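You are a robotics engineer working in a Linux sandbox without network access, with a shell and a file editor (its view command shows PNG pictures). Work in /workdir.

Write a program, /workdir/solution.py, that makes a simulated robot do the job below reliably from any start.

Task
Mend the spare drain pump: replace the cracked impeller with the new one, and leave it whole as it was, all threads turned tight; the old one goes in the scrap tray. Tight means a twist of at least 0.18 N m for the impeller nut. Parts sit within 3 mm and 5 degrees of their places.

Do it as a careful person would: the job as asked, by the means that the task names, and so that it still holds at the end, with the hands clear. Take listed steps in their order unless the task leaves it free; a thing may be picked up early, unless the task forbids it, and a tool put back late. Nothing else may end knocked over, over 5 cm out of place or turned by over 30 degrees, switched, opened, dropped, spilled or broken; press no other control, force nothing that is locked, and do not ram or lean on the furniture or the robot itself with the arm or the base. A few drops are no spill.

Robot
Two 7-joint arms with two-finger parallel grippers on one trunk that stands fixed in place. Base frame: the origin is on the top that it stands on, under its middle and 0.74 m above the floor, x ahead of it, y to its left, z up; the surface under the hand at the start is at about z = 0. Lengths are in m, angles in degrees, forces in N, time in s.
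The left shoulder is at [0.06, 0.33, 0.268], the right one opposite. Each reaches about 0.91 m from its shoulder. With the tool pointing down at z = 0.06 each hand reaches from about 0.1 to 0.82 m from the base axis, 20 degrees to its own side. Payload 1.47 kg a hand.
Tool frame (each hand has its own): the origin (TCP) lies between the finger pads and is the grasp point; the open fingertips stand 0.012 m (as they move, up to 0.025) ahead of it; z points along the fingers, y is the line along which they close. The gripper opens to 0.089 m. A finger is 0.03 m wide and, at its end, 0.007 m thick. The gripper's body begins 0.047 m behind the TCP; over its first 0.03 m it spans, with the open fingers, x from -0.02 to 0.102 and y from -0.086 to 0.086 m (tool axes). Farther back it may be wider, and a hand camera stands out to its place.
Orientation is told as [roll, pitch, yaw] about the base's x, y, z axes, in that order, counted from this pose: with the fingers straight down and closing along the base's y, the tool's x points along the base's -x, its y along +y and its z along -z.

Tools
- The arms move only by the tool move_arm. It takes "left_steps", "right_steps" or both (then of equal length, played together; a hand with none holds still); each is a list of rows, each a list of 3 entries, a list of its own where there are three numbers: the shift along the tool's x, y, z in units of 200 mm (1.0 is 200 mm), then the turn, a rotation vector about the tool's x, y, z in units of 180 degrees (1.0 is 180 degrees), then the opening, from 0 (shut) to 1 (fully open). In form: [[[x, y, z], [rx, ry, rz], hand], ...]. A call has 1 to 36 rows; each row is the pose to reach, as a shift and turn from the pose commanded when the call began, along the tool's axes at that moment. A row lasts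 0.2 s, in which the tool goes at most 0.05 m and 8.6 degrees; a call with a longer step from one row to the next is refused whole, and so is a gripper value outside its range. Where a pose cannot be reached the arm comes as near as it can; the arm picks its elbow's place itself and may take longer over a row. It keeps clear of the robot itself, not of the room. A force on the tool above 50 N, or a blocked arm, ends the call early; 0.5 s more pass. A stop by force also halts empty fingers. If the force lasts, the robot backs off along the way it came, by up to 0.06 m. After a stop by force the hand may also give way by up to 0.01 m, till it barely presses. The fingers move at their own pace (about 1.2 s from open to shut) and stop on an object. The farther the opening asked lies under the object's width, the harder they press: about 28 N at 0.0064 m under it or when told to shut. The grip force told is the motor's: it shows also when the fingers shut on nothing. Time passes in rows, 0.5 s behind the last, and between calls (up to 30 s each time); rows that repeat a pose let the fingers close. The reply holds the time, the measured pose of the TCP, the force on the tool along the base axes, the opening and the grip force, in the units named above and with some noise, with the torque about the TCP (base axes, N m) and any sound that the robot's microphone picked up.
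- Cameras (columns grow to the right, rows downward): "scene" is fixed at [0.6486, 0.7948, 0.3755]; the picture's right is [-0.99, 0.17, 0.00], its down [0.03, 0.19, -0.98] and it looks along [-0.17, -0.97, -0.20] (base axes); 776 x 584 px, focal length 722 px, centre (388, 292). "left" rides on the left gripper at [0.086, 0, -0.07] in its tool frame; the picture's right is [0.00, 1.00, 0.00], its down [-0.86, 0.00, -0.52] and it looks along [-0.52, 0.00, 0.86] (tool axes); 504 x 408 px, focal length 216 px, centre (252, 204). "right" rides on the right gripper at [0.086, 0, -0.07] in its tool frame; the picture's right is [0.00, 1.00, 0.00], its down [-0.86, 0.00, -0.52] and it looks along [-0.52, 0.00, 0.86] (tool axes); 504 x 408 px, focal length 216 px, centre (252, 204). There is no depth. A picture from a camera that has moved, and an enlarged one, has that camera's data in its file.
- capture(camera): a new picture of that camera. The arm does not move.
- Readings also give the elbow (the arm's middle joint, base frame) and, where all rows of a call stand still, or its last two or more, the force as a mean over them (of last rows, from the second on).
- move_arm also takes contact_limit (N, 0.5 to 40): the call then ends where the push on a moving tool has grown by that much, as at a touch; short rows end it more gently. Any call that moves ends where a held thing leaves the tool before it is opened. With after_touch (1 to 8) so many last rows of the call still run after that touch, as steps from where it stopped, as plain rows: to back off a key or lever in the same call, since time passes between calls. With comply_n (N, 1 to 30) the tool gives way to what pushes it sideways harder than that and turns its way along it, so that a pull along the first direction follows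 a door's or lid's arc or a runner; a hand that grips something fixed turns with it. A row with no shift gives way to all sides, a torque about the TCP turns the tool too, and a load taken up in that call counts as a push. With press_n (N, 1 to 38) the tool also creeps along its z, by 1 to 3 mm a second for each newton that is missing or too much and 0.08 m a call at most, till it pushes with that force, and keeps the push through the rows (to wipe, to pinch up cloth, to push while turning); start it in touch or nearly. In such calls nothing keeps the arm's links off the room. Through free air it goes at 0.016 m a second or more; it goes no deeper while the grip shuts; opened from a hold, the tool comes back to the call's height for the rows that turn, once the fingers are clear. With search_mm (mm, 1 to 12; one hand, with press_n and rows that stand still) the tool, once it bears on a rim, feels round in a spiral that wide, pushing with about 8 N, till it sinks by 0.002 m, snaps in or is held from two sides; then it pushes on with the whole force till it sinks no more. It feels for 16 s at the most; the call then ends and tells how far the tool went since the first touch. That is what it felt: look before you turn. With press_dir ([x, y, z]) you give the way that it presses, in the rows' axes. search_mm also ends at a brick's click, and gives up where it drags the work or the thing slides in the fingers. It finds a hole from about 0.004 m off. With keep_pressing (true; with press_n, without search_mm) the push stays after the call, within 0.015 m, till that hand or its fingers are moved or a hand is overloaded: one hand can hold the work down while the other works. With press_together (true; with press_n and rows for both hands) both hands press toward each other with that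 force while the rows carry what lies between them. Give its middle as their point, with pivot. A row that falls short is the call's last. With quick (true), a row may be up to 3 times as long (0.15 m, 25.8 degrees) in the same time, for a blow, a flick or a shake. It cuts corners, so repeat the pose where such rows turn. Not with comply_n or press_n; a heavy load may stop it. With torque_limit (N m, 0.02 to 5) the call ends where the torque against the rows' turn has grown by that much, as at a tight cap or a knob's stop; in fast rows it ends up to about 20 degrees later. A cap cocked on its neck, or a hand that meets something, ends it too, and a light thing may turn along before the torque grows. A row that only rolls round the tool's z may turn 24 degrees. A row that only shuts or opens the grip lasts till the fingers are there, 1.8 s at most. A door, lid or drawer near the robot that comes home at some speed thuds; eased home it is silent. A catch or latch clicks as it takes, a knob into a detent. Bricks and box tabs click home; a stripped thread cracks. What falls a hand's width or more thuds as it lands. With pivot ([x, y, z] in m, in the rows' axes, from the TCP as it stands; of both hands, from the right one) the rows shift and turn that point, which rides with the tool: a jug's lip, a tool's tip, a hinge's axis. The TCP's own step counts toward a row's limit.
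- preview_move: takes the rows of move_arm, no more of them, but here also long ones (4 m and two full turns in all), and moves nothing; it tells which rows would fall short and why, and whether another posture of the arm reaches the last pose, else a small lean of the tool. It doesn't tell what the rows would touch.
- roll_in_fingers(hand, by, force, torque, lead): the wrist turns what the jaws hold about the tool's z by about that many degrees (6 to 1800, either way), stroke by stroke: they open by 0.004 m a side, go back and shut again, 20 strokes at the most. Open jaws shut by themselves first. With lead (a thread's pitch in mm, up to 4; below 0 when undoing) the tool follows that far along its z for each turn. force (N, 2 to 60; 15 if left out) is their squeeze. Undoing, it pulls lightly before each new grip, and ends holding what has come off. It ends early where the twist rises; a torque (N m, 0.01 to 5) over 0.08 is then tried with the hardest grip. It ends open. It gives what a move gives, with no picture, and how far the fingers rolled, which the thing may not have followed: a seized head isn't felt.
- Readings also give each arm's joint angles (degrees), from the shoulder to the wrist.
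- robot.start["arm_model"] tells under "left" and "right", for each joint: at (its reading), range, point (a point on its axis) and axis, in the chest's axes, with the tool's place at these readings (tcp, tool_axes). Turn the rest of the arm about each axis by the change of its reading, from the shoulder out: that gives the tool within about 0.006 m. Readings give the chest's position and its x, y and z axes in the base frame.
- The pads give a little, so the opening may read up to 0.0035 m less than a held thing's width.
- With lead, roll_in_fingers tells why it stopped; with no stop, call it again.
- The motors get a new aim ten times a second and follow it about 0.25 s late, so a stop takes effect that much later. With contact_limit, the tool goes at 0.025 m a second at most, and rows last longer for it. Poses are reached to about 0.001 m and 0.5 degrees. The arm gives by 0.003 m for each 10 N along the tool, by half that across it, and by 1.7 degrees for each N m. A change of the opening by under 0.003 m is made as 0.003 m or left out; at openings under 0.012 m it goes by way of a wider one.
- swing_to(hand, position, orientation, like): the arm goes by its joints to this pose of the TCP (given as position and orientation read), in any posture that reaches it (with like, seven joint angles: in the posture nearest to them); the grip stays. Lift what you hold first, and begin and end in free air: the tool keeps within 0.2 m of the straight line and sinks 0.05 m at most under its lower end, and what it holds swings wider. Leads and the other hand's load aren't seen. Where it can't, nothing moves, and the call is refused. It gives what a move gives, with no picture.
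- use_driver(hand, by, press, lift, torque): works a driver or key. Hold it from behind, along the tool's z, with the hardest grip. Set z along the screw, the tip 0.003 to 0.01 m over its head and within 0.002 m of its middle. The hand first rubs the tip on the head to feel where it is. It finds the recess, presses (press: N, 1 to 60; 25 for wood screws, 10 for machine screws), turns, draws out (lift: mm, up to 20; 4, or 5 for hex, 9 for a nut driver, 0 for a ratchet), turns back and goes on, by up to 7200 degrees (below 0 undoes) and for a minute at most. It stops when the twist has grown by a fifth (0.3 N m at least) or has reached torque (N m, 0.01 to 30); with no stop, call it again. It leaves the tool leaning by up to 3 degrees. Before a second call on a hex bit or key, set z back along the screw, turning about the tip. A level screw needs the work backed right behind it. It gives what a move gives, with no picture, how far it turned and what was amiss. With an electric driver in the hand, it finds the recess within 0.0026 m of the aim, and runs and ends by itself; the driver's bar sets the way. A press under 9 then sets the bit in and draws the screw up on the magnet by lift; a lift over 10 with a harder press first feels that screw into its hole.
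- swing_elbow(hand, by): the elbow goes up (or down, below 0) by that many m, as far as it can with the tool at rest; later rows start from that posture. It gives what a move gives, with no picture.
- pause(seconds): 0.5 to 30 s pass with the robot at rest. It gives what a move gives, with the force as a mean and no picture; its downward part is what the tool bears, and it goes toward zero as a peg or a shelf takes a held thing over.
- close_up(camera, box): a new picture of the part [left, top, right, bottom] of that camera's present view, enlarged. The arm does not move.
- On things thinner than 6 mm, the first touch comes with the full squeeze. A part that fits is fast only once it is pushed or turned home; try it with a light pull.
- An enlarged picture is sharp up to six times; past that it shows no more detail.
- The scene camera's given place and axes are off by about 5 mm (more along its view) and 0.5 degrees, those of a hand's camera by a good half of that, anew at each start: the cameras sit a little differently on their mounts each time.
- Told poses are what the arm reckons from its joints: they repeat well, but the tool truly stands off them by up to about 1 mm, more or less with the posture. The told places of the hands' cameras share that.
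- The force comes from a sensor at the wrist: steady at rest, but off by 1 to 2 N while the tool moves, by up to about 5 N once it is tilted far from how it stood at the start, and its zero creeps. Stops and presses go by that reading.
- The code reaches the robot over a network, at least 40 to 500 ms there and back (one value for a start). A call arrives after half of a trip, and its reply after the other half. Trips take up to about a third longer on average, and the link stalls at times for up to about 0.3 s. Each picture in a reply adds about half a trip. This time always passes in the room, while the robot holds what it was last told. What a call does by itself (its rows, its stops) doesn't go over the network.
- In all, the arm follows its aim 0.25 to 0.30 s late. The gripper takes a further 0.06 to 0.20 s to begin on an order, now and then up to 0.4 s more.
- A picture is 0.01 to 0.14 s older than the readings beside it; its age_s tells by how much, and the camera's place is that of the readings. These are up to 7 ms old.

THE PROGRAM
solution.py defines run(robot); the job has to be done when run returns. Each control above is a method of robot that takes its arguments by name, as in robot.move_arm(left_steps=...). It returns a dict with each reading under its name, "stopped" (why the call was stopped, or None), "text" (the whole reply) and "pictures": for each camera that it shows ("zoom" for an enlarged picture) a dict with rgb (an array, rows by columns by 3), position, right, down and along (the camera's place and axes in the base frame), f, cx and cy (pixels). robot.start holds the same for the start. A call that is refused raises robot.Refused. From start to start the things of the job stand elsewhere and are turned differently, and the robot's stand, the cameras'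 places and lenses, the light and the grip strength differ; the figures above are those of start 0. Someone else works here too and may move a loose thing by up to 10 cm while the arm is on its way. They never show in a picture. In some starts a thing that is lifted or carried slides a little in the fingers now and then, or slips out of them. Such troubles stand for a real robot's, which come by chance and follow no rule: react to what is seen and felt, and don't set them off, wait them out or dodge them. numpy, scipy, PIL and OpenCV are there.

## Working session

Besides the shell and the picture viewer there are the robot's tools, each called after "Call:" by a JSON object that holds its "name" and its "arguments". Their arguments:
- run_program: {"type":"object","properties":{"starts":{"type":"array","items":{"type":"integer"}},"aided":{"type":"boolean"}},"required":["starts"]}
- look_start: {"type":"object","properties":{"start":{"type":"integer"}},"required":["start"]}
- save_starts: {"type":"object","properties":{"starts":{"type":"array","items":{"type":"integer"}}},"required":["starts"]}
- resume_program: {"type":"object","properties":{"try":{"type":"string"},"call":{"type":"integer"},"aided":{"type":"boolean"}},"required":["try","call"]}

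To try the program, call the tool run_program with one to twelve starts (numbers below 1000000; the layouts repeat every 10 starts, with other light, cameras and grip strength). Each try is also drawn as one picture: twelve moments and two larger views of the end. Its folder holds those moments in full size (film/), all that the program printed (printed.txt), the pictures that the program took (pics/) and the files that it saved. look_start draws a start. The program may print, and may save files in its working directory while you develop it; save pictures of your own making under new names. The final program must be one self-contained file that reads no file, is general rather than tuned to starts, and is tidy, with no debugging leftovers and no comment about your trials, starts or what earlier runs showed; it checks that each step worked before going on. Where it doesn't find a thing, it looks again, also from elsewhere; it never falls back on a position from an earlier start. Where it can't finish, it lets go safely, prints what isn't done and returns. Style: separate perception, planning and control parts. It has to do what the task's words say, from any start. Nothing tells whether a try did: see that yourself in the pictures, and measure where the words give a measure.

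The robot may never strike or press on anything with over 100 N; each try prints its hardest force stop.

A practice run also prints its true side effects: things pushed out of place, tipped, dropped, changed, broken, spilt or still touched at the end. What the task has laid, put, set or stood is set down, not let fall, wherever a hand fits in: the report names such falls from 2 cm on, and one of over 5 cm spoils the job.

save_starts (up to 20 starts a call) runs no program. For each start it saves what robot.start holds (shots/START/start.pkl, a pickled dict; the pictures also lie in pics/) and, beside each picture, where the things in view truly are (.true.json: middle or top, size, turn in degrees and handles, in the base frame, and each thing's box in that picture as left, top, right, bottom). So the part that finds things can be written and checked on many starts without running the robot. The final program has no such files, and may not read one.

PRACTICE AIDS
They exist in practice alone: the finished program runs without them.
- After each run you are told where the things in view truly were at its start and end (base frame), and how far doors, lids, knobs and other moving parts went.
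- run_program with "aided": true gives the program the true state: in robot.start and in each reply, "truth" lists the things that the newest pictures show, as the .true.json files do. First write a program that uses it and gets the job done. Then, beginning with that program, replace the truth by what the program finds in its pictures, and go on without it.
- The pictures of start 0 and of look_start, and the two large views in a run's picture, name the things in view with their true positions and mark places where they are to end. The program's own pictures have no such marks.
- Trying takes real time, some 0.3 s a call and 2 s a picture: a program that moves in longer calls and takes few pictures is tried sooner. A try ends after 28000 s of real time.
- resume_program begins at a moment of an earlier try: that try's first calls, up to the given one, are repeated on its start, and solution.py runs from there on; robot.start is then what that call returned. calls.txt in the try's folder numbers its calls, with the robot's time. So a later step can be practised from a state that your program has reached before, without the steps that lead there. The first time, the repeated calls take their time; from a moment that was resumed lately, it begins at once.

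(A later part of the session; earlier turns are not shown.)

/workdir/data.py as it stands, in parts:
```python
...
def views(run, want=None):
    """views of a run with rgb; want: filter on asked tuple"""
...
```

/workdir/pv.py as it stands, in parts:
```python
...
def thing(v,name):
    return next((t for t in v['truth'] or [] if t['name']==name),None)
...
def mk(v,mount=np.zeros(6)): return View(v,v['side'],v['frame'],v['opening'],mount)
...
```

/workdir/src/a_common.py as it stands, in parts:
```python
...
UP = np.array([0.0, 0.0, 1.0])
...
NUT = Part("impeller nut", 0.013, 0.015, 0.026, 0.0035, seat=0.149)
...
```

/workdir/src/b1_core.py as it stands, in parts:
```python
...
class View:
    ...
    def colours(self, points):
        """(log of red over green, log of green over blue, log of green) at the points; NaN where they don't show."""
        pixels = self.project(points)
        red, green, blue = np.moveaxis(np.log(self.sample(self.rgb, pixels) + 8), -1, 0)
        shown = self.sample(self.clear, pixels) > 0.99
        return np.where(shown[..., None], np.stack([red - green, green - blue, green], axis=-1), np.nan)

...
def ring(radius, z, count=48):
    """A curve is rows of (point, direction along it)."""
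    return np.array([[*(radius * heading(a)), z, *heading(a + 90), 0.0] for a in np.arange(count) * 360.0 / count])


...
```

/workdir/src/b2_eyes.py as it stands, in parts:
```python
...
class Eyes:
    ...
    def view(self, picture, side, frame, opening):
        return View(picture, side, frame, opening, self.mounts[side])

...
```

```bash
cd /workdir; cat > t24.py <<'EOF'
from pv import *
import sys,glob,pickle,time
def stats(view,p,way):
    m=p[:3]+UP*way.height*0.6
    ins=np.vstack([m+ring(r,0,24)[:,:3] for r in (0.005,0.007,0.009)]); out=np.vstack([m+ring(r,0,36)[:,:3] for r in (0.021,0.025)])
    a=view.colours(ins); b=view.colours(out)
    return np.nanpercentile(a[:,1],[25,50,80]).round(2), np.nanmedian(a[:,0]).round(2), np.nanmedian(a[:,2]).round(1), np.nanmedian(b[:,1]).round(2)
T=[]
for r in sorted(glob.glob('runs/02[5678]*')):
    r=os.path.basename(r)
    for v in data.views(r,lambda a:a[0] in('near','far','measure') and 'nut' in a[1]):
        t=thing(v,'impeller nut'); view=mk(v,v['mount'])
        if 'result' in v and t and np.linalg.norm(v['result'][2][:2]-t['centre'][:2])>0.03:
            print(r,'FALSE',round(v['result'][0],2),*stats(view,v['result'][2],NUT)); continue
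        p=np.array(t['centre'])-UP*0.0075 if t else v['asked'][0][2] if v['asked'][0][0]=='measure' else None
        if p is not None and np.isfinite(view.colours(p[None,:3]+UP*0.01)).all():
            s=stats(view,p,NUT); T.append([*s[0],*s[1:],s[0][1]-s[3]])
            if s[0][1]<0.6 or s[0][1]-s[3]<0.25: print(r,'true',p[:3],*s)
print(len(T)); print(np.percentile(T,[0,5,25,50,95],axis=0).round(2))
EOF
python3 t24.py 2>&1 | grep -v Warn
```

```text
025_start42 true [0.0369 0.282  0.0029] [0.   0.   0.04] 0.0 5.6 0.05
025_start42 true [-0.0147  0.3501  0.0027] [0.01 0.04 0.06] 0.03 5.4 0.04
025_start42 true [0.0633 0.0095 0.003 ] [0.54 0.56 0.59] 0.39 3.9 0.21
025_start42 true [0.0359 0.2817 0.0029] [-0.    0.01  0.03] -0.0 5.5 0.05
025_start42 true [-0.0289  0.325   0.0028] [0.   0.02 0.05] 0.01 5.6 0.05
025_start42 true [-0.0336 -0.3221  0.0028] [-0.    0.01  0.05] -0.0 5.5 0.07
025_start42 true [ 0.0574 -0.0058  0.003 ] [0.48 0.53 0.57] 0.39 3.9 0.22
025_start42 true [ 0.2457 -0.1237  0.0031] [-0.    0.    0.05] 0.0 5.6 0.1
025_start42 true [ 0.2467 -0.1299  0.003 ] [0.02 0.04 0.05] 0.0 5.6 0.08
025_start42 true [ 0.2466 -0.1299  0.003 ] [0.02 0.03 0.06] 0.0 5.6 0.08
025_start42 true [0.1923 0.0027 0.003 ] [0.28 0.36 0.51] 0.32 3.2 0.37
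025_start42 true [ 0.2519 -0.477   0.003 ] [0.37 0.38 0.41] -0.44 5.0 0.5
025_start42 true [-0.0285  0.324   0.0029] [0.   0.   0.05] 0.0 5.6 0.05
025_start42 true [0.0333 0.2803 0.0029] [0.   0.   0.04] 0.0 5.6 0.05
025_start42 true [ 0.2609 -0.4815  0.0029] [0.39 0.4  0.42] -0.53 5.0 0.52
025_start42 true [ 0.0601 -0.0091  0.0028] [0.5  0.55 0.6 ] 0.41 3.9 0.27
025_start42 true [ 0.0525 -0.0076  0.003 ] [0.21 0.49 0.56] 0.39 3.9 0.23
025_start42 true [ 0.2032 -0.2288  0.0031] [0.05 0.07 0.07] 0.05 5.4 0.08
025_start42 true [ 0.2468 -0.1299  0.003 ] [0.   0.   0.05] 0.0 5.6 0.09
025_start42 true [0.2112 0.1524 0.0033] [0.51 0.52 0.54] 0.38 4.2 0.35
025_start42 true [ 0.247  -0.1296  0.003 ] [0.03 0.04 0.06] 0.0 5.6 0.08
025_start42 true [-0.0362  0.3298  0.0027] [0.   0.   0.04] 0.0 5.6 0.04
025_start42 true [0.037 0.282 0.003] [0.   0.   0.04] 0.0 5.6 0.05
025_start42 true [0.063  0.0087 0.003 ] [0.53 0.56 0.59] 0.39 3.9 0.22
025_start42 true [-0.029   0.3241  0.0029] [0.   0.03 0.05] 0.01 5.6 0.05
025_start42 true [-0.0075 -0.3775  0.0031] [0.05 0.06 0.07] 0.05 4.6 0.05
025_start42 true [0.0332 0.2805 0.0029] [0.   0.01 0.05] 0.0 5.6 0.05
025_start42 true [ 0.2583 -0.4813  0.0029] [0.4  0.41 0.42] -0.53 5.0 0.53
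025_start42 true [-0.0321 -0.3248  0.003 ] [0.   0.01 0.04] -0.0 5.6 0.06
025_start42 true [ 0.0582 -0.0084  0.0029] [0.47 0.52 0.56] 0.39 3.9 0.25
025_start42 true [ 0.2468 -0.13    0.003 ] [0.   0.   0.04] 0.0 5.6 0.09
025_start42 true [ 0.2469 -0.1298  0.003 ] [0.04 0.05 0.06] 0.02 5.5 0.09
025_start42 true [-0.0362  0.3298  0.0025] [0.   0.   0.04] 0.0 5.6 0.04
025_start42 true [0.0371 0.2821 0.0029] [-0.    0.    0.04] -0.0 5.6 0.05
025_start42 true [0.1923 0.0019 0.0029] [0.29 0.38 0.53] 0.31 3.2 0.36
025_start42 true [0.0359 0.2813 0.0029] [0.   0.   0.03] 0.0 5.6 0.05
025_start42 true [-0.029   0.3248  0.003 ] [0.   0.02 0.05] 0.01 5.6 0.05
025_start42 true [ 0.2458 -0.1253  0.0031] [-0.    0.    0.04] 0.0 5.6 0.1
025_start42 true [ 0.2468 -0.1296  0.003 ] [0.04 0.04 0.06] 0.01 5.6 0.09
025_start44 true [0.495 0.12  0.   ] [0.3  0.51 0.84] 0.01 5.6 0.04
025_start45 true [ 0.255 -0.015  0.   ] [0.   0.05 0.98] 0.0 5.6 0.22
025_start47 true [0.465 0.18  0.   ] [0.09 0.25 0.38] 0.0 5.6 0.03
025_start48 true [0.48 0.15 0.  ] [0.28 0.43 0.5 ] 0.05 5.5 0.08
027_start54 true [0.13   0.03   0.1555] [0. 0. 0.] -0.03 5.6 0.39
027_start56 true [0.272  0.15   0.0315] [0.44 0.59 1.3 ] 0.23 5.2 0.24
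027_start57 true [0.1297 0.08   0.149 ] [0.18 0.23 0.26] 0.2 4.2 0.05
027_start57 true [-0.0227  0.3559  0.0029] [0.02 0.04 0.05] 0.04 5.5 0.06
027_start57 true [-0.0206  0.3515  0.003 ] [0.02 0.04 0.06] 0.05 5.5 0.05
027_start57 true [-0.0171 -0.3601  0.0028] [0.   0.   0.04] 0.0 5.6 0.05
027_start57 true [-0.0173 -0.3694  0.0031] [0.   0.01 0.04] 0.0 5.6 0.05
027_start57 true [-0.0356  0.3249  0.0029] [0.01 0.04 0.06] 0.03 5.5 0.05
027_start57 true [0.0571 0.0201 0.0031] [0.53 0.55 0.59] 0.39 3.7 0.23
027_start57 true [-0.0189  0.3484  0.0027] [0.   0.04 0.06] 0.04 5.4 0.05
027_start57 true [-0.0313  0.3267  0.0028] [0.02 0.04 0.07] 0.04 5.5 0.05
027_start57 true [-0.0156 -0.3542  0.0028] [0.02 0.04 0.05] 0.04 5.5 0.05
027_start57 true [-0.0328  0.323   0.0029] [0.01 0.04 0.06] 0.04 5.5 0.05
027_start57 true [-0.0109 -0.3537  0.0028] [0.04 0.05 0.06] 0.06 5.3 0.05
027_start57 true [0.7318 0.0948 0.003 ] [0.56 0.58 0.73] 0.45 4.3 0.55
027_start57 true [0.7312 0.4179 0.003 ] [0.49 0.53 0.71] 0.39 4.3 0.51
027_start57 true [0.7287 0.2097 0.0029] [0.52 0.56 0.59] 0.43 4.2 0.39
027_start57 true [0.0452 0.5616 0.0029] [0.25 0.26 0.3 ] 0.16 5.3 0.46
027_start57 true [ 0.0575 -0.0033  0.003 ] [0.37 0.54 0.6 ] 0.42 3.7 0.24
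027_start57 true [ 0.2608 -0.4789  0.0028] [0.4  0.41 0.43] -0.51 4.7 0.52
027_start57 true [ 0.2545 -0.1276  0.003 ] [0.04 0.04 0.07] 0.03 5.5 0.09
027_start57 true [-0.0205  0.3513  0.003 ] [0.   0.03 0.06] 0.01 5.5 0.05
027_start57 true [-0.0177 -0.3599  0.0026] [0.01 0.02 0.04] 0.01 5.6 0.05
027_start57 true [-0.0354  0.3252  0.003 ] [0.03 0.04 0.06] 0.05 5.5 0.05
027_start57 true [0.0324 0.2801 0.003 ] [0.03 0.04 0.05] 0.02 5.6 0.05
027_start57 true [-0.0312  0.3265  0.0028] [0.   0.04 0.07] 0.03 5.5 0.05
027_start57 true [-0.0149 -0.3551  0.0027] [0.02 0.03 0.07] 0.04 5.5 0.05
027_start57 true [-0.0335  0.3229  0.0029] [0.03 0.04 0.06] 0.04 5.5 0.05
027_start57 true [-0.0107 -0.3525  0.0029] [0.05 0.05 0.06] 0.06 5.3 0.05
027_start57 true [0.7312 0.0966 0.0028] [0.54 0.57 0.61] 0.44 4.3 0.55
027_start57 true [0.0434 0.5572 0.0029] [0.25 0.25 0.26] 0.14 5.4 0.46
027_start57 true [ 0.2635 -0.481   0.0032] [0.4  0.41 0.42] -0.51 4.8 0.51
027_start57 true [ 0.0609 -0.0117  0.0028] [0.52 0.55 0.58] 0.43 3.7 0.28
027_start57 true [ 0.2541 -0.1267  0.003 ] [0.01 0.04 0.08] 0.0 5.6 0.08
027_start57 true [-0.0211  0.3518  0.0027] [0.   0.04 0.05] 0.03 5.5 0.05
027_start57 true [-0.0174 -0.3595  0.0025] [0.01 0.02 0.04] 0.02 5.5 0.05
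027_start57 true [-0.0356  0.3254  0.003 ] [0.03 0.04 0.06] 0.05 5.4 0.05
027_start57 true [0.7357 0.1239 0.003 ] [0.52 0.54 0.59] 0.43 4.3 0.54
027_start57 true [-0.019   0.3486  0.0028] [0.01 0.04 0.06] 0.05 5.4 0.05
027_start57 true [-0.0151 -0.3547  0.003 ] [0.01 0.03 0.06] 0.03 5.5 0.05
027_start57 true [-0.0328  0.3228  0.0029] [0.01 0.04 0.06] 0.04 5.5 0.06
027_start57 true [-0.0108 -0.353   0.003 ] [0.04 0.05 0.06] 0.06 5.3 0.05
027_start57 true [0.7318 0.0952 0.003 ] [0.55 0.58 0.73] 0.44 4.3 0.55
027_start57 true [0.2121 0.1501 0.003 ] [0.52 0.54 0.55] 0.43 4.0 0.35
027_start57 true [ 0.0601 -0.0122  0.0029] [0.51 0.55 0.58] 0.43 3.7 0.28
027_start57 true [ 0.2541 -0.1268  0.0031] [0.04 0.04 0.07] 0.03 5.5 0.08
027_start57 true [-0.0201  0.3516  0.003 ] [0.02 0.04 0.06] 0.04 5.5 0.05
027_start57 true [-0.0174 -0.3599  0.0028] [0.01 0.02 0.04] 0.02 5.5 0.05
027_start57 true [-0.0357  0.3251  0.0029] [0.01 0.04 0.06] 0.04 5.5 0.05
027_start57 true [0.0326 0.2803 0.003 ] [0.04 0.04 0.05] 0.04 5.5 0.04
027_start57 true [0.7351 0.1149 0.0029] [0.54 0.56 0.62] 0.44 4.2 0.55
027_start57 true [0.734  0.1709 0.003 ] [0.5  0.52 0.57] 0.42 4.2 0.52
027_start57 true [0.74   0.1979 0.0021] [0.5  0.55 0.68] 0.43 4.2 0.49
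027_start57 true [0.0625 0.0078 0.0031] [0.56 0.59 0.62] 0.41 3.6 0.26
027_start57 true [-0.015  -0.3547  0.0028] [0.02 0.04 0.05] 0.04 5.5 0.04
027_start57 true [-0.033   0.3238  0.0029] [0.02 0.04 0.06] 0.04 5.5 0.06
027_start57 true [-0.0104 -0.3527  0.0029] [0.04 0.05 0.06] 0.06 5.3 0.05
027_start57 true [0.0101 0.3043 0.003 ] [0.04 0.05 0.08] 0.06 5.3 0.05
027_start57 true [0.0439 0.5544 0.0026] [0.25 0.26 0.28] 0.16 5.4 0.46
027_start57 true [ 0.061  -0.0115  0.0027] [0.52 0.55 0.58] 0.43 3.7 0.28
027_start57 true [ 0.2542 -0.1261  0.003 ] [0.02 0.05 0.08] 0.02 5.6 0.07
027_start57 true [-0.0205  0.3515  0.003 ] [0.03 0.04 0.06] 0.04 5.5 0.05
027_start57 true [-0.0168 -0.3595  0.0026] [0.01 0.02 0.05] 0.02 5.5 0.05
027_start57 true [-0.0356  0.3259  0.003 ] [0.03 0.04 0.06] 0.05 5.4 0.05
027_start57 true [0.7343 0.0636 0.0026] [0.56 0.57 0.6 ] 0.45 4.4 0.57
027_start57 true [-0.0186  0.3473  0.0029] [0.02 0.04 0.06] 0.05 5.3 0.05
027_start57 true [-0.0147 -0.3543  0.0029] [0.02 0.03 0.06] 0.04 5.5 0.05
027_start57 true [-0.0331  0.3238  0.003 ] [0.02 0.04 0.06] 0.04 5.5 0.06
027_start57 true [0.0318 0.2815 0.0029] [0.03 0.04 0.05] 0.04 5.5 0.05
027_start57 true [-0.0107 -0.3527  0.0029] [0.04 0.05 0.06] 0.06 5.4 0.05
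027_start57 true [0.7334 0.0929 0.0029] [0.57 0.6  0.79] 0.45 4.3 0.56
027_start57 true [ 0.263  -0.4787  0.0027] [0.4  0.41 0.43] -0.51 4.8 0.51
027_start57 true [0.2038 0.1652 0.003 ] [0.37 0.45 0.55] 0.36 4.2 0.18
027_start58 true [ 0.314  -0.076   0.0005] [0.17 0.25 0.83] 0.22 3.4 0.06
027_start58 true [ 0.314  -0.076   0.0005] [0.05 0.11 1.2 ] 0.11 4.6 0.05
027_start59 true [0.267  0.198  0.0005] [0.33 0.45 0.58] 0.06 5.5 0.02
027_start59 true [0.267  0.198  0.0005] [0.4  0.49 0.56] 0.09 5.5 0.02
027_start64 true [0.312  0.106  0.0005] [0.06 0.06 0.07] 0.04 5.4 0.17
027_start64 true [0.312  0.106  0.0005] [0.06 0.07 0.82] 0.04 5.4 0.19
028_start53 FALSE 0.34 [0.42 0.47 0.55] 0.34 3.9 0.39
028_start53 FALSE 0.33 [0.21 0.51 0.59] 0.39 3.7 0.49
028_start53 FALSE 0.35 [0.53 0.55 0.59] 0.41 4.1 0.48
028_start53 FALSE 0.39 [0.43 0.45 0.51] 0.33 4.1 0.38
028_start53 FALSE 0.29 [0.5  0.54 0.59] 0.4 3.7 0.42
028_start53 FALSE 0.28 [0.23 0.57 0.63] 0.41 3.8 0.4
028_start53 FALSE 0.35 [0.48 0.51 0.57] 0.39 3.8 0.35
028_start53 FALSE 0.26 [0.54 0.61 0.64] 0.4 4.0 0.31
028_start53 FALSE 0.31 [0.52 0.57 0.62] 0.4 3.7 0.22
028_start53 FALSE 0.35 [0.35 0.53 0.59] 0.4 4.0 0.06
028_start53 FALSE 0.34 [0.46 0.53 0.57] 0.4 4.1 0.5
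028_start53 FALSE 0.5 [0.51 0.65 0.84] 0.44 4.0 0.53
028_start53 FALSE 0.57 [0.53 0.64 0.72] 0.5 3.7 0.34
028_start61 true [0.1509 0.102  0.149 ] [-0.15  0.29  0.87] 0.11 4.5 -0.18
220
[[-0.15  0.    0.   -0.53  3.2  -0.18 -0.39]
 [ 0.    0.    0.04  0.    3.7   0.01 -0.1 ]
 [ 0.03  0.04  0.06  0.04  4.4   0.05 -0.01]
 [ 0.49  0.55  0.62  0.3   4.7   0.09  0.27]
 [ 0.89  0.98  1.22  0.45  5.6   0.51  0.86]]
```

```bash
cd /workdir && wc -l src/* && cat build.sh tort.sh && cat src/a_common.py && cat src/b1_core.py
```

```text
  207 src/a_common.py
  258 src/b1_core.py
  350 src/b2_eyes.py
  241 src/c_planning.py
  199 src/d_control.py
  523 src/e_job.py
 1778 total
#!/bin/bash
# build.sh log|final [extra dev file]
cd /workdir
S="src/a_common.py src/b1_core.py src/b2_eyes.py src/c_planning.py src/d_control.py src/e_job.py"
case $1 in
log) cat $S dev_log.py dev_eyes.py $2 > solution.py;;
final) cat $S > solution.py;;
esac
python3 -m pyflakes solution.py 2>/dev/null; python3 -c "import solution"; wc -l solution.py
#!/bin/bash
# tort.sh 'lambda rng: {...}'
cd /workdir; python3 - "$1" <<'PY'
import sys; open('/workdir/dev_t.py','w').write(open('/workdir/dev_torture.py').read().replace('_DROPS_',sys.argv[1]))
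PY
./build.sh log dev_t.py
"""Replace the cracked impeller of the spare drain pump.

The strainer, the inlet plate and the nut are taken off and set aside, the old impeller goes into
the scrap tray, and the pump is built up again round the new one.

Lengths are in m and angles in degrees. A hand's pose is (x, y, z, yaw, lean): fingers down, turned
by yaw about the vertical and leant about the line along which they close. A thing's place is
(x, y, z, yaw): the middle of its underside and the way that it faces. If it leans, its tilts about
the base's x and y follow.
"""
from dataclasses import dataclass, field
from functools import lru_cache, partial
from itertools import islice, product

import cv2
import numpy as np
from scipy.ndimage import uniform_filter1d
from scipy.spatial.transform import Rotation


# ======================================================================================
# Geometry, and the things of the job
# ======================================================================================

UP = np.array([0.0, 0.0, 1.0])
FINGERS_DOWN = np.diag([-1.0, 1.0, -1.0])
FULL_OPENING = 0.0887


class Trouble(Exception):
    """A step did not work."""


def wrap(angle, period=360.0):
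    return (angle + period / 2) % period - period / 2


def heading(angle):
    return np.array([np.cos(np.radians(angle)), np.sin(np.radians(angle))])


def bearing(vector):
    return float(np.degrees(np.arctan2(vector[1], vector[0])))


def turn(axis, angle):
    return Rotation.from_euler(axis, angle, degrees=True).as_matrix()


def is_within(points, place, size, margin=0.0):
    """Whether points lie over the footprint of a box, grown by the margin."""
    inside = (points[..., :2] - place[:2]) @ turn("z", place[3])[:2, :2]
    return np.all(np.abs(inside) < np.array(size[:2]) / 2 + margin, axis=-1)


def stance(place):
    """The axes of a thing at a place."""
    tilt = np.radians([*place[4:6], 0.0]) if len(place) > 4 else np.zeros(3)
    return Rotation.from_rotvec(tilt).as_matrix() @ turn("z", place[3])


def tilt_of(place):
    return float(np.linalg.norm(place[4:]))


def lean_against(place, axes):
    """By how much a hand with these axes leans against a thing, about its closing line."""
    upward = axes.T @ stance(place)[:, 2]
    return float(np.degrees(np.arctan2(upward[0], -upward[2])))


def tool_axes(pose, roll=0.0):
    return turn("z", pose[3]) @ FINGERS_DOWN @ turn("y", pose[4]) @ turn("z", roll)


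def moved(pose, x=0.0, y=0.0, z=0.0, yaw=0.0):
    return np.asarray(pose) + [x, y, z, yaw, 0.0]


def backed(pose, distance):
    """The pose drawn back along the fingers."""
    return moved(pose, *(-distance * tool_axes(pose)[:, 2]))


def tip_reach(opening):
    """How far the fingertips stand ahead of the TCP: their links swing them out as they close."""
    link = 0.055
    return 0.0247 - link + np.sqrt(link ** 2 - ((opening - 0.018) / 2) ** 2)


@dataclass(frozen=True)
class Part:
    """A part, standing in one of the ways that it can."""
    name: str
    radius: float
    height: float
    width: float            # of what it is held by
    boss: float             # the fingertips stay this high over its underside
    aside: float = 0.0      # it is held this far from its axis
    seat: float = 0.0       # height of its underside in the pump
    rim: float = 0.0        # thickness of its edge
    period: float = 360.0   # it fits again after this much of a turn
    fallen: "Part" = None   # if it stands wrongly: the same part, upright

    @property
    def upright(self):
        return self.fallen or self

    @property
    def ways(self):
        return [self, *(way for way in FALLEN if way.fallen is self)]

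    @property
    def opening(self):
        return min(self.width + (0.012 if self.aside and self.width > 0.02 else 0.022), FULL_OPENING)

    def is_held_at(self, opening):
        return (0.2 * self.width if self.fallen else self.width - 0.004) < opening < self.width + 0.004


STRAINER = Part("strainer", 0.0705, 0.048, 0.040, 0.0345, seat=0.144, rim=0.031)
PLATE = Part("inlet plate", 0.058, 0.025, 0.044, 0.009, seat=0.142, rim=0.005)
NUT = Part("impeller nut", 0.013, 0.015, 0.026, 0.0035, seat=0.149)
OLD_IMPELLER = Part("cracked impeller", 0.040, 0.024, 0.026, 0.0163, seat=0.125, rim=0.015, period=180.0)
NEW_IMPELLER = Part("new impeller", 0.040, 0.024, 0.026, 0.0163, seat=0.125, rim=0.015, period=180.0)

UPTURNED_STRAINER = Part("upturned strainer", 0.0705, 0.048, 0.005, 0.028, aside=0.068, fallen=STRAINER)
UPTURNED_PLATE = Part("upturned inlet plate", 0.058, 0.025, 0.047, 0.012, aside=0.034, fallen=PLATE)
UPTURNED_NUT = Part("upturned nut", 0.013, 0.015, 0.026, 0.0015, fallen=NUT)
LYING_NUT = Part("nut on its side", 0.013, 0.026, 0.026, 0.002, fallen=NUT)     # it faces the way of its underside
UPTURNED_OLD = Part("upturned cracked impeller", 0.040, 0.024, 0.080, 0.011, period=180.0, fallen=OLD_IMPELLER)
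UPTURNED_NEW = Part("upturned new impeller", 0.040, 0.024, 0.080, 0.011, period=180.0, fallen=NEW_IMPELLER)
FALLEN = [UPTURNED_STRAINER, UPTURNED_PLATE, UPTURNED_NUT, LYING_NUT, UPTURNED_OLD, UPTURNED_NEW]

THREAD_PITCH = 0.001
TIGHT = 0.18          # N m
CASING_TOP = 0.151
BOARD_SIZE = (0.180, 0.200, 0.012)
OUTLET = (0.106, -125.0, 0.150)     # its top: distance and bearing from the pump's axis, and height
TRAY_SIZE = (0.130, 0.150, 0.028)
TRAY_FLOOR = 0.004
LEAFLET_SIZE = (0.193, 0.420, 0.265)


@dataclass
class Hold:
    """How a part sits in the hand."""
    part: Part
    offset: np.ndarray    # the middle of its underside, in the tool frame
    yaw: float            # its yaw less the hand's
    lean: float           # the hand's lean at which it is level

    @classmethod
    def of(cls, part, place, pose):
        axes = tool_axes(pose)
        return cls(part, axes.T @ (place[:3] - pose[:3]), place[3] - pose[3], lean_against(place, axes))

    def tipped(self, part, lean):
        """The same hold, for standing the part another way by leaning the hand."""
        before, after = (tool_axes([0, 0, 0, 0, angle]).T @ UP for angle in (self.lean, lean))
        return Hold(part, self.offset + (before * self.part.height - after * part.height) / 2, 0.0, lean)

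    def pose_for(self, place):
        pose = np.array([0.0, 0.0, 0.0, place[3] - self.yaw, self.lean])
        pose[:3] = place[:3] - tool_axes(pose) @ self.offset
        return pose

    def pose_at(self, point, yaw):
        return self.pose_for(np.append(point[:3], yaw + self.yaw))

    def is_square(self):
        """Whether it is level, and near the middle of the fingers."""
        return abs(self.lean) < 3.0 and abs(self.offset[0]) < 0.006

    def place_at(self, pose):
        return np.append(pose[:3] + tool_axes(pose) @ self.offset, pose[3] + self.yaw)


@dataclass
class Bench:
    """What is known of the workplace."""
    pump: np.ndarray = None       # faces the way of the notch in its casing
    tray: np.ndarray = None
    leaflet: np.ndarray = None
    room: np.ndarray = None       # (x, y, distance to the nearest thing or edge) over the bare top
    places: dict = field(default_factory=dict)

    def way_of(self, part):
        """The way in which a part stands, if its place is known."""
        return next((way for way in part.ways if way in self.places), None)

    def outlet(self):
        return self.pump[:2] + OUTLET[0] * heading(self.pump[3] + OUTLET[1])

    def in_pump(self, place):
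        return np.linalg.norm(place[:2] - self.pump[:2]) < 0.1 and place[2] > 0.1

    def level_under(self, part, place):
        """The height at which a part would stand there."""
        if self.in_pump(place):
            return part.upright.seat
        if is_within(place, self.pump, BOARD_SIZE):
            return BOARD_SIZE[2]
        return TRAY_FLOOR if is_within(place, self.tray, TRAY_SIZE) else 0.0

    def in_tray(self, place):
        return is_within(place, self.tray, TRAY_SIZE, -0.03) and place[2] < 0.02


# ======================================================================================
# Perception: pictures, and outlines fitted to their edges
# ======================================================================================

def corners(*ranges):
    return np.array(list(product(*ranges)))


def hand_shapes(opening):
    """Convex pieces of the hand that its own camera sees, as points in the tool frame."""
    tip, half = tip_reach(opening), opening / 2
    shapes = [corners((-0.03, 0.022), (-0.06, 0.06), (-0.049, -0.06))]
    for side in (-1, 1):
        finger = np.vstack([corners((-0.013, 0.013), (half + 0.0003, half + 0.008), (tip,)),
                            corners((-0.014, 0.014), (half + 0.0003, half + 0.013), (tip - 0.05,))])
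        link = np.vstack([corners((-0.013, 0.013), (half + 0.002, half + 0.02), (tip - 0.036,)),
                          corners((-0.013, 0.013), (0.02 + half / 2, 0.036 + half), (-0.055,))])
        shapes += [finger * [1, side, 1], link * [1, side, 1]]
    return shapes


class View:
    """A picture with its camera. The mount is how far the camera truly stands off its told place."""

    def __init__(self, picture, side, frame, opening, mount):
        self.side, self.frame = side, frame
        self.rgb = np.asarray(picture["rgb"], np.float32)
        self.f, self.centre = float(picture["f"]), np.array([picture["cx"], picture["cy"]], float) - 0.5
        self.told = np.array(picture["position"], float), np.array([picture[k] for k in ("right", "down", "along")], float)
        self.position, self.axes = self.camera(mount)
        self.clear = np.ones(self.rgb.shape[:2], np.float32)
        self.fields = {}
        for shape in hand_shapes(opening):
            self.hide(frame[0] + shape @ frame[1].T)

    def camera(self, mount):
        position, axes = self.told
        return position + mount[:3] @ axes, Rotation.from_rotvec(mount[3:]).as_matrix() @ axes

    def project(self, points, mount=None):
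        position, axes = (self.position, self.axes) if mount is None else self.camera(mount)
        seen = (points - position) @ axes.T
        return self.centre + self.f * seen[..., :2] / np.maximum(seen[..., 2:], 0.004)

    def hide(self, points):
        """Leave the picture of a convex thing out of account."""
        cv2.fillConvexPoly(self.clear, cv2.convexHull(np.clip(self.project(points), -9000, 9000).astype(np.int32)), 0.0)
        self.fields.clear()

    def pixel_size(self, point):
        return np.linalg.norm(point[:3] - self.position) / self.f

    @staticmethod
    def sample(image, pixels):
        """The image's values at the pixels; nought outside it."""
        flat = pixels.reshape(-1, 2).astype(np.float32)
        padded = np.resize(flat, (len(flat) // 1024 + 1, 1024, 2))
        values = cv2.remap(image, padded, None, cv2.INTER_LINEAR).reshape(-1, *image.shape[2:])
        return values[:len(flat)].reshape(pixels.shape[:-1] + image.shape[2:])

    def colours(self, points):
        """(log of red over green, log of green over blue, log of green) at the points; NaN where they don't show."""
        pixels = self.project(points)
        red, green, blue = np.moveaxis(np.log(self.sample(self.rgb, pixels) + 8), -1, 0)
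        shown = self.sample(self.clear, pixels) > 0.99
        return np.where(shown[..., None], np.stack([red - green, green - blue, green], axis=-1), np.nan)

    def edges(self, blur):
        """For each pixel, how clear an edge there is (0 to 1) and twice the angle of its normal, as a vector."""
        if blur not in self.fields:
            smooth = cv2.GaussianBlur(np.log(self.rgb + 15), (0, 0), blur)
            slope = cv2.Sobel(smooth, cv2.CV_32F, 1, 0, ksize=1) + 1j * cv2.Sobel(smooth, cv2.CV_32F, 0, 1, ksize=1)
            power = (np.abs(slope) ** 2).sum(axis=2)
            around = cv2.GaussianBlur(np.minimum(power, 30 * np.median(power)), (0, 0), 2 * blur)
            field = (slope ** 2).sum(axis=2) / (power + around + 2 * np.median(power) + 1e-6) * self.clear
            self.fields[blur] = np.dstack([field.real, field.imag]).astype(np.float32)
        return self.fields[blur]

    def edges_on(self, points, blur):
        """The edges as they would lie on a level plane through the points: complex numbers, by the base's axes."""
        pixels = self.project(points)
        field = self.sample(self.edges(blur), pixels)
        field = field[..., 0] + 1j * field[..., 1]
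        normal = np.sqrt(field)
        rays = points - self.position
        depth = rays @ self.axes[2]
        across = normal.real[..., None] * self.axes[0, :2] + normal.imag[..., None] * self.axes[1, :2]
        tilt = (normal.real * (rays @ self.axes[0]) + normal.imag * (rays @ self.axes[1])) / np.maximum(depth, 0.004)
        level = (across - tilt[..., None] * self.axes[2, :2]) @ [1, 1j]
        return np.abs(field) * level ** 2 / (np.abs(level) ** 2 + 1e-12) * (depth > 0.004)

    def find_edges(self, pixels, normals, reach):
        """Along each normal, the offset of the likeliest edge within reach, and how clear it is (0 to 1)."""
        scale = max(1, round(reach / 4))
        if ("smooth", scale) not in self.fields:
            smooth = cv2.GaussianBlur(self.rgb, (0, 0), 0.8 * scale)
            self.fields["smooth", scale] = smooth, np.median(np.linalg.norm(smooth[scale:] - smooth[:-scale], axis=2))
        smooth, grain = self.fields["smooth", scale]
        offsets = scale * np.arange(-np.ceil(2 * reach / scale) - 2, np.ceil(2 * reach / scale) + 3) / 2
        grid = pixels[:, None, None] + offsets[:, None, None] * normals[:, None, None] \
            + scale * np.array([-2.0, 0.0, 2.0])[:, None] * (normals[:, ::-1] * [1, -1])[:, None, None]
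        profile = self.sample(smooth, grid).mean(axis=2)
        slope = np.linalg.norm(profile[:, 2:] - profile[:, :-2], axis=2)
        faint = 0.02 * (profile[:, 1:-1].mean(axis=2) + 25) + 1.5 * grain
        clearness = (slope ** 2 / (slope ** 2 + faint ** 2))[:, 1:-1]
        before, here, after = slope[:, :-2], slope[:, 1:-1], slope[:, 2:]
        merit = clearness * ((here > before) & (here >= after)) * np.exp(-(offsets[2:-2] / reach) ** 2)
        best = np.arange(len(pixels)), merit.argmax(axis=1)
        shift = (before - after)[best] / (4 * np.minimum((before + after - 2 * here)[best], -1e-6))
        seen = self.sample(self.clear, grid[:, [0, len(offsets) // 2, -1], 1]).min(axis=1) > 0.99
        return offsets[2:-2][best[1]] + scale * np.clip(shift, -0.25, 0.25), clearness[best] * (merit[best] > 0), seen


def ring(radius, z, count=48):
    """A curve is rows of (point, direction along it)."""
    return np.array([[*(radius * heading(a)), z, *heading(a + 90), 0.0] for a in np.arange(count) * 360.0 / count])


def line(start, end, count):
    start, end = np.array(start, float), np.array(end, float)
    way = (end - start) / np.linalg.norm(end - start)
    return np.array([[*(start + (end - start) * (k + 0.5) / count), *way] for k in range(count)])


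def flank(radius, low, high):
    """Lines along a cylinder; those that a camera grazes show as its sides."""
    return np.vstack([line((*(radius * heading(a)), low), (*(radius * heading(a)), high), 6) for a in range(0, 360, 12)])


def oblong(x, y, z, count, inset=0.0):
    """The sides of a level rectangle, less a piece at each corner."""
    return np.vstack([line((s * x / 2, inset - y / 2, z), (s * x / 2, y / 2 - inset, z), count) for s in (-1, 1)]
                     + [line((inset - x / 2, s * y / 2, z), (x / 2 - inset, s * y / 2, z), count) for s in (-1, 1)])


def shifted(curve, x, y=0.0, z=0.0):
    return curve + [x, y, z, 0, 0, 0]


def turned(curve, angle):
    return (curve.reshape(-1, 3) @ turn("z", angle).T).reshape(-1, 6)


class Outline:
    """The edges of a thing, and the round bodies (radius, low, high) that may hide some of them.

    Both are given in the thing's own frame, which may be laid over by axes and origin."""

    def __init__(self, curves, bodies=(), axes=np.eye(3), origin=np.zeros(3)):
        self.own, self.bodies, self.axes, self.origin = np.vstack(curves), bodies, axes, origin
        self.on_flank = self.own[:, 5] > 0.9
        self.curve = shifted((self.own.reshape(-1, 3) @ axes.T).reshape(-1, 6), *origin)

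    def at(self, place):
        axes = stance(place)
        return place[:3] + self.curve[:, :3] @ axes.T, self.curve[:, 3:] @ axes.T

    def unhidden(self, place, view):
        points = self.own[:, :3]
        rays = ((view.position - place[:3]) @ stance(place) - self.origin) @ self.axes - points
        nearest = -(points[:, :2] * rays[:, :2]).sum(axis=1) / (rays[:, :2] ** 2).sum(axis=1)
        shown = ~self.on_flank | (np.abs(nearest) * np.linalg.norm(rays[:, :2], axis=1) < 0.105 * np.linalg.norm(points[:, :2], axis=1))
        for radius, low, high in self.bodies:
            span = np.sort((np.array([[low + 0.0005], [high - 0.0005]]) - points[:, 2]) / rays[:, 2], axis=0)
            share = np.clip(nearest, np.maximum(span[0], 0), span[1])
            shown &= (span[1] < 0) | (np.linalg.norm(points[:, :2] + share[:, None] * rays[:, :2], axis=1) > radius - 0.0001)
        return shown

    def cast(self, place, view):
        """The edges that show at a place, cast along the lines of sight on a level plane through their middle."""
        points, ways = (rows[self.unhidden(place, view)] for rows in self.at(place))
        rays = np.array([points, points + 1e-4 * ways]) - view.position
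        flat, ahead = view.position + rays * rays[0, :, 2].mean() / rays[..., 2:]
        return Outline([np.hstack([flat - place[:3], (ahead - flat) / np.linalg.norm(ahead - flat, axis=1, keepdims=True)])])

    def match(self, place, view, reach):
        """For the points that show: their numbers, the edge pixels found for them, the normals there, and weights."""
        points, ways = self.at(place)
        pixels = view.project(points)
        normals = (view.project(points + 1e-4 * ways) - pixels)[:, ::-1] * [1, -1]
        normals /= np.linalg.norm(normals, axis=1, keepdims=True) + 1e-12
        offsets, clearness, seen = view.find_edges(pixels, normals, reach)
        shown = np.flatnonzero(seen & self.unhidden(place, view))
        return shown, (pixels + offsets[:, None] * normals)[shown], normals[shown], clearness[shown]

    def misses(self, place, view, match, mount=None):
        shown, pixels, normals, _ = match
        return ((view.project(self.at(place)[0][shown], mount) - pixels) * normals).sum(axis=1)

    def support(self, place, view):
        """How well the edges that show lie on edges of the picture, from 0 to 1."""
        match = self.match(place, view, 3.0)
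        slack = max(1.0, 0.0003 / view.pixel_size(place))
        agreed = match[3] * np.exp(-(self.misses(place, view, match) / slack) ** 2 / 2)
        return float(agreed.sum() / max(len(agreed), 0.35 * np.sum(~self.on_flank)))

    def fit(self, view, guess, spread, reach):
        """The place near the guess at which the outline lies best on the edges; spread is how far it may be off."""
        free = np.flatnonzero(spread)

        def placed(steps):
            return guess + np.bincount(free, steps * spread[free], len(guess))

        steps = np.zeros(len(free))
        for span in np.geomspace(max(3.0, reach / view.pixel_size(guess)), 2.0, 5):
            match = self.match(placed(steps), view, span)
            steps = solve(lambda steps: self.misses(placed(steps), view, match) / (0.5 * span), steps, match[3])
        return placed(steps)

    def vote(self, views, guess, spread, reach):
        """Let each view find the outline near the guess; gives the support of the better half, and their mean place."""
        fits = [self.fit(view, guess, spread, reach) for view in views]
        supports = np.array([self.support(place, view) for place, view in zip(fits, views)])
        return np.sort(supports)[len(views) // 2:][-4:].mean(), np.average(fits, axis=0, weights=supports ** 4 + 1e-9)

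    def candidates(self, views, middle, span, cell, yaws, count, tilts=((),)):
        """The places on a level grid round the middle at which the outline meets most edges."""
        def edges(points):
            return sum(view.edges_on(points, max(1.0, round(0.9 * cell / view.pixel_size(middle)))) for view in views)

        weights = ((self.curve[:, 3:5] @ [1j, -1]) ** 2).astype(np.complex64)
        return [place for _, place in sweep(self.curve[:, :3], weights, edges, middle, span, cell, yaws, count, tilts)]


def sweep(points, weights, field, middle, span, cell, yaws, count, tilts=((),)):
    """Slide, turn and tilt the points over a level grid; gives the highest weighted sums of the field at them, with their places.

    Complex weights and values stand for edges, by twice the angle of their normal."""
    counts = np.round(np.broadcast_to(span, 2) / cell).astype(int)
    rim = int(np.linalg.norm(points, axis=1).max() / cell) + 2
    axes = [middle[k] + cell * np.arange(-counts[k] - rim, counts[k] + rim + 1) for k in (0, 1)]
    grid = np.stack(np.meshgrid(*axes, [middle[2]], indexing="ij"), axis=-1)[:, :, 0]
    layer = lru_cache(None)(lambda level: field(grid + UP * level * cell))
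    stances = np.array([[yaw, *tilt] for yaw, tilt in product(yaws, tilts)])
    scores = np.zeros((len(stances), *(2 * counts + 1)), np.float32)
    for score, angles in zip(scores, stances):
        spin = np.exp(-2j * np.radians(angles[0])) if np.iscomplexobj(weights) else 1.0
        cells = np.round(points @ stance([0, 0, 0, *angles]).T / cell).astype(int) + [rim, rim, 0]
        for (i, j, level), weight in zip(cells.tolist(), np.conj(weights) * spin):
            score += (weight * layer(level)[i:i + score.shape[0], j:j + score.shape[1]]).real
    inner, best, found = grid[rim:-rim, rim:-rim], scores.max(axis=0), []
    while len(found) < count and best.max() > 0:
        at = np.unravel_index(best.argmax(), best.shape)
        found.append((best[at], np.append(inner[at], stances[scores[:, at[0], at[1]].argmax()])))
        best[np.linalg.norm(inner - inner[at], axis=2) < 4 * cell] = 0
    return found


def solve(misses, steps, weights):
    """Robust least squares: the steps, each expected within about 1 of nought, that make the misses least."""
    for _ in range(3):
        now = misses(steps)
        slopes = np.column_stack([misses(steps + 1e-3 * unit) - now for unit in np.eye(len(steps))]) / 1e-3
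        weighted = slopes.T * (0.3 * weights / (1 + now ** 2) ** 2)
        steps = steps - np.linalg.solve(weighted @ slopes + np.eye(len(steps)), weighted @ now + steps)
    return steps
```

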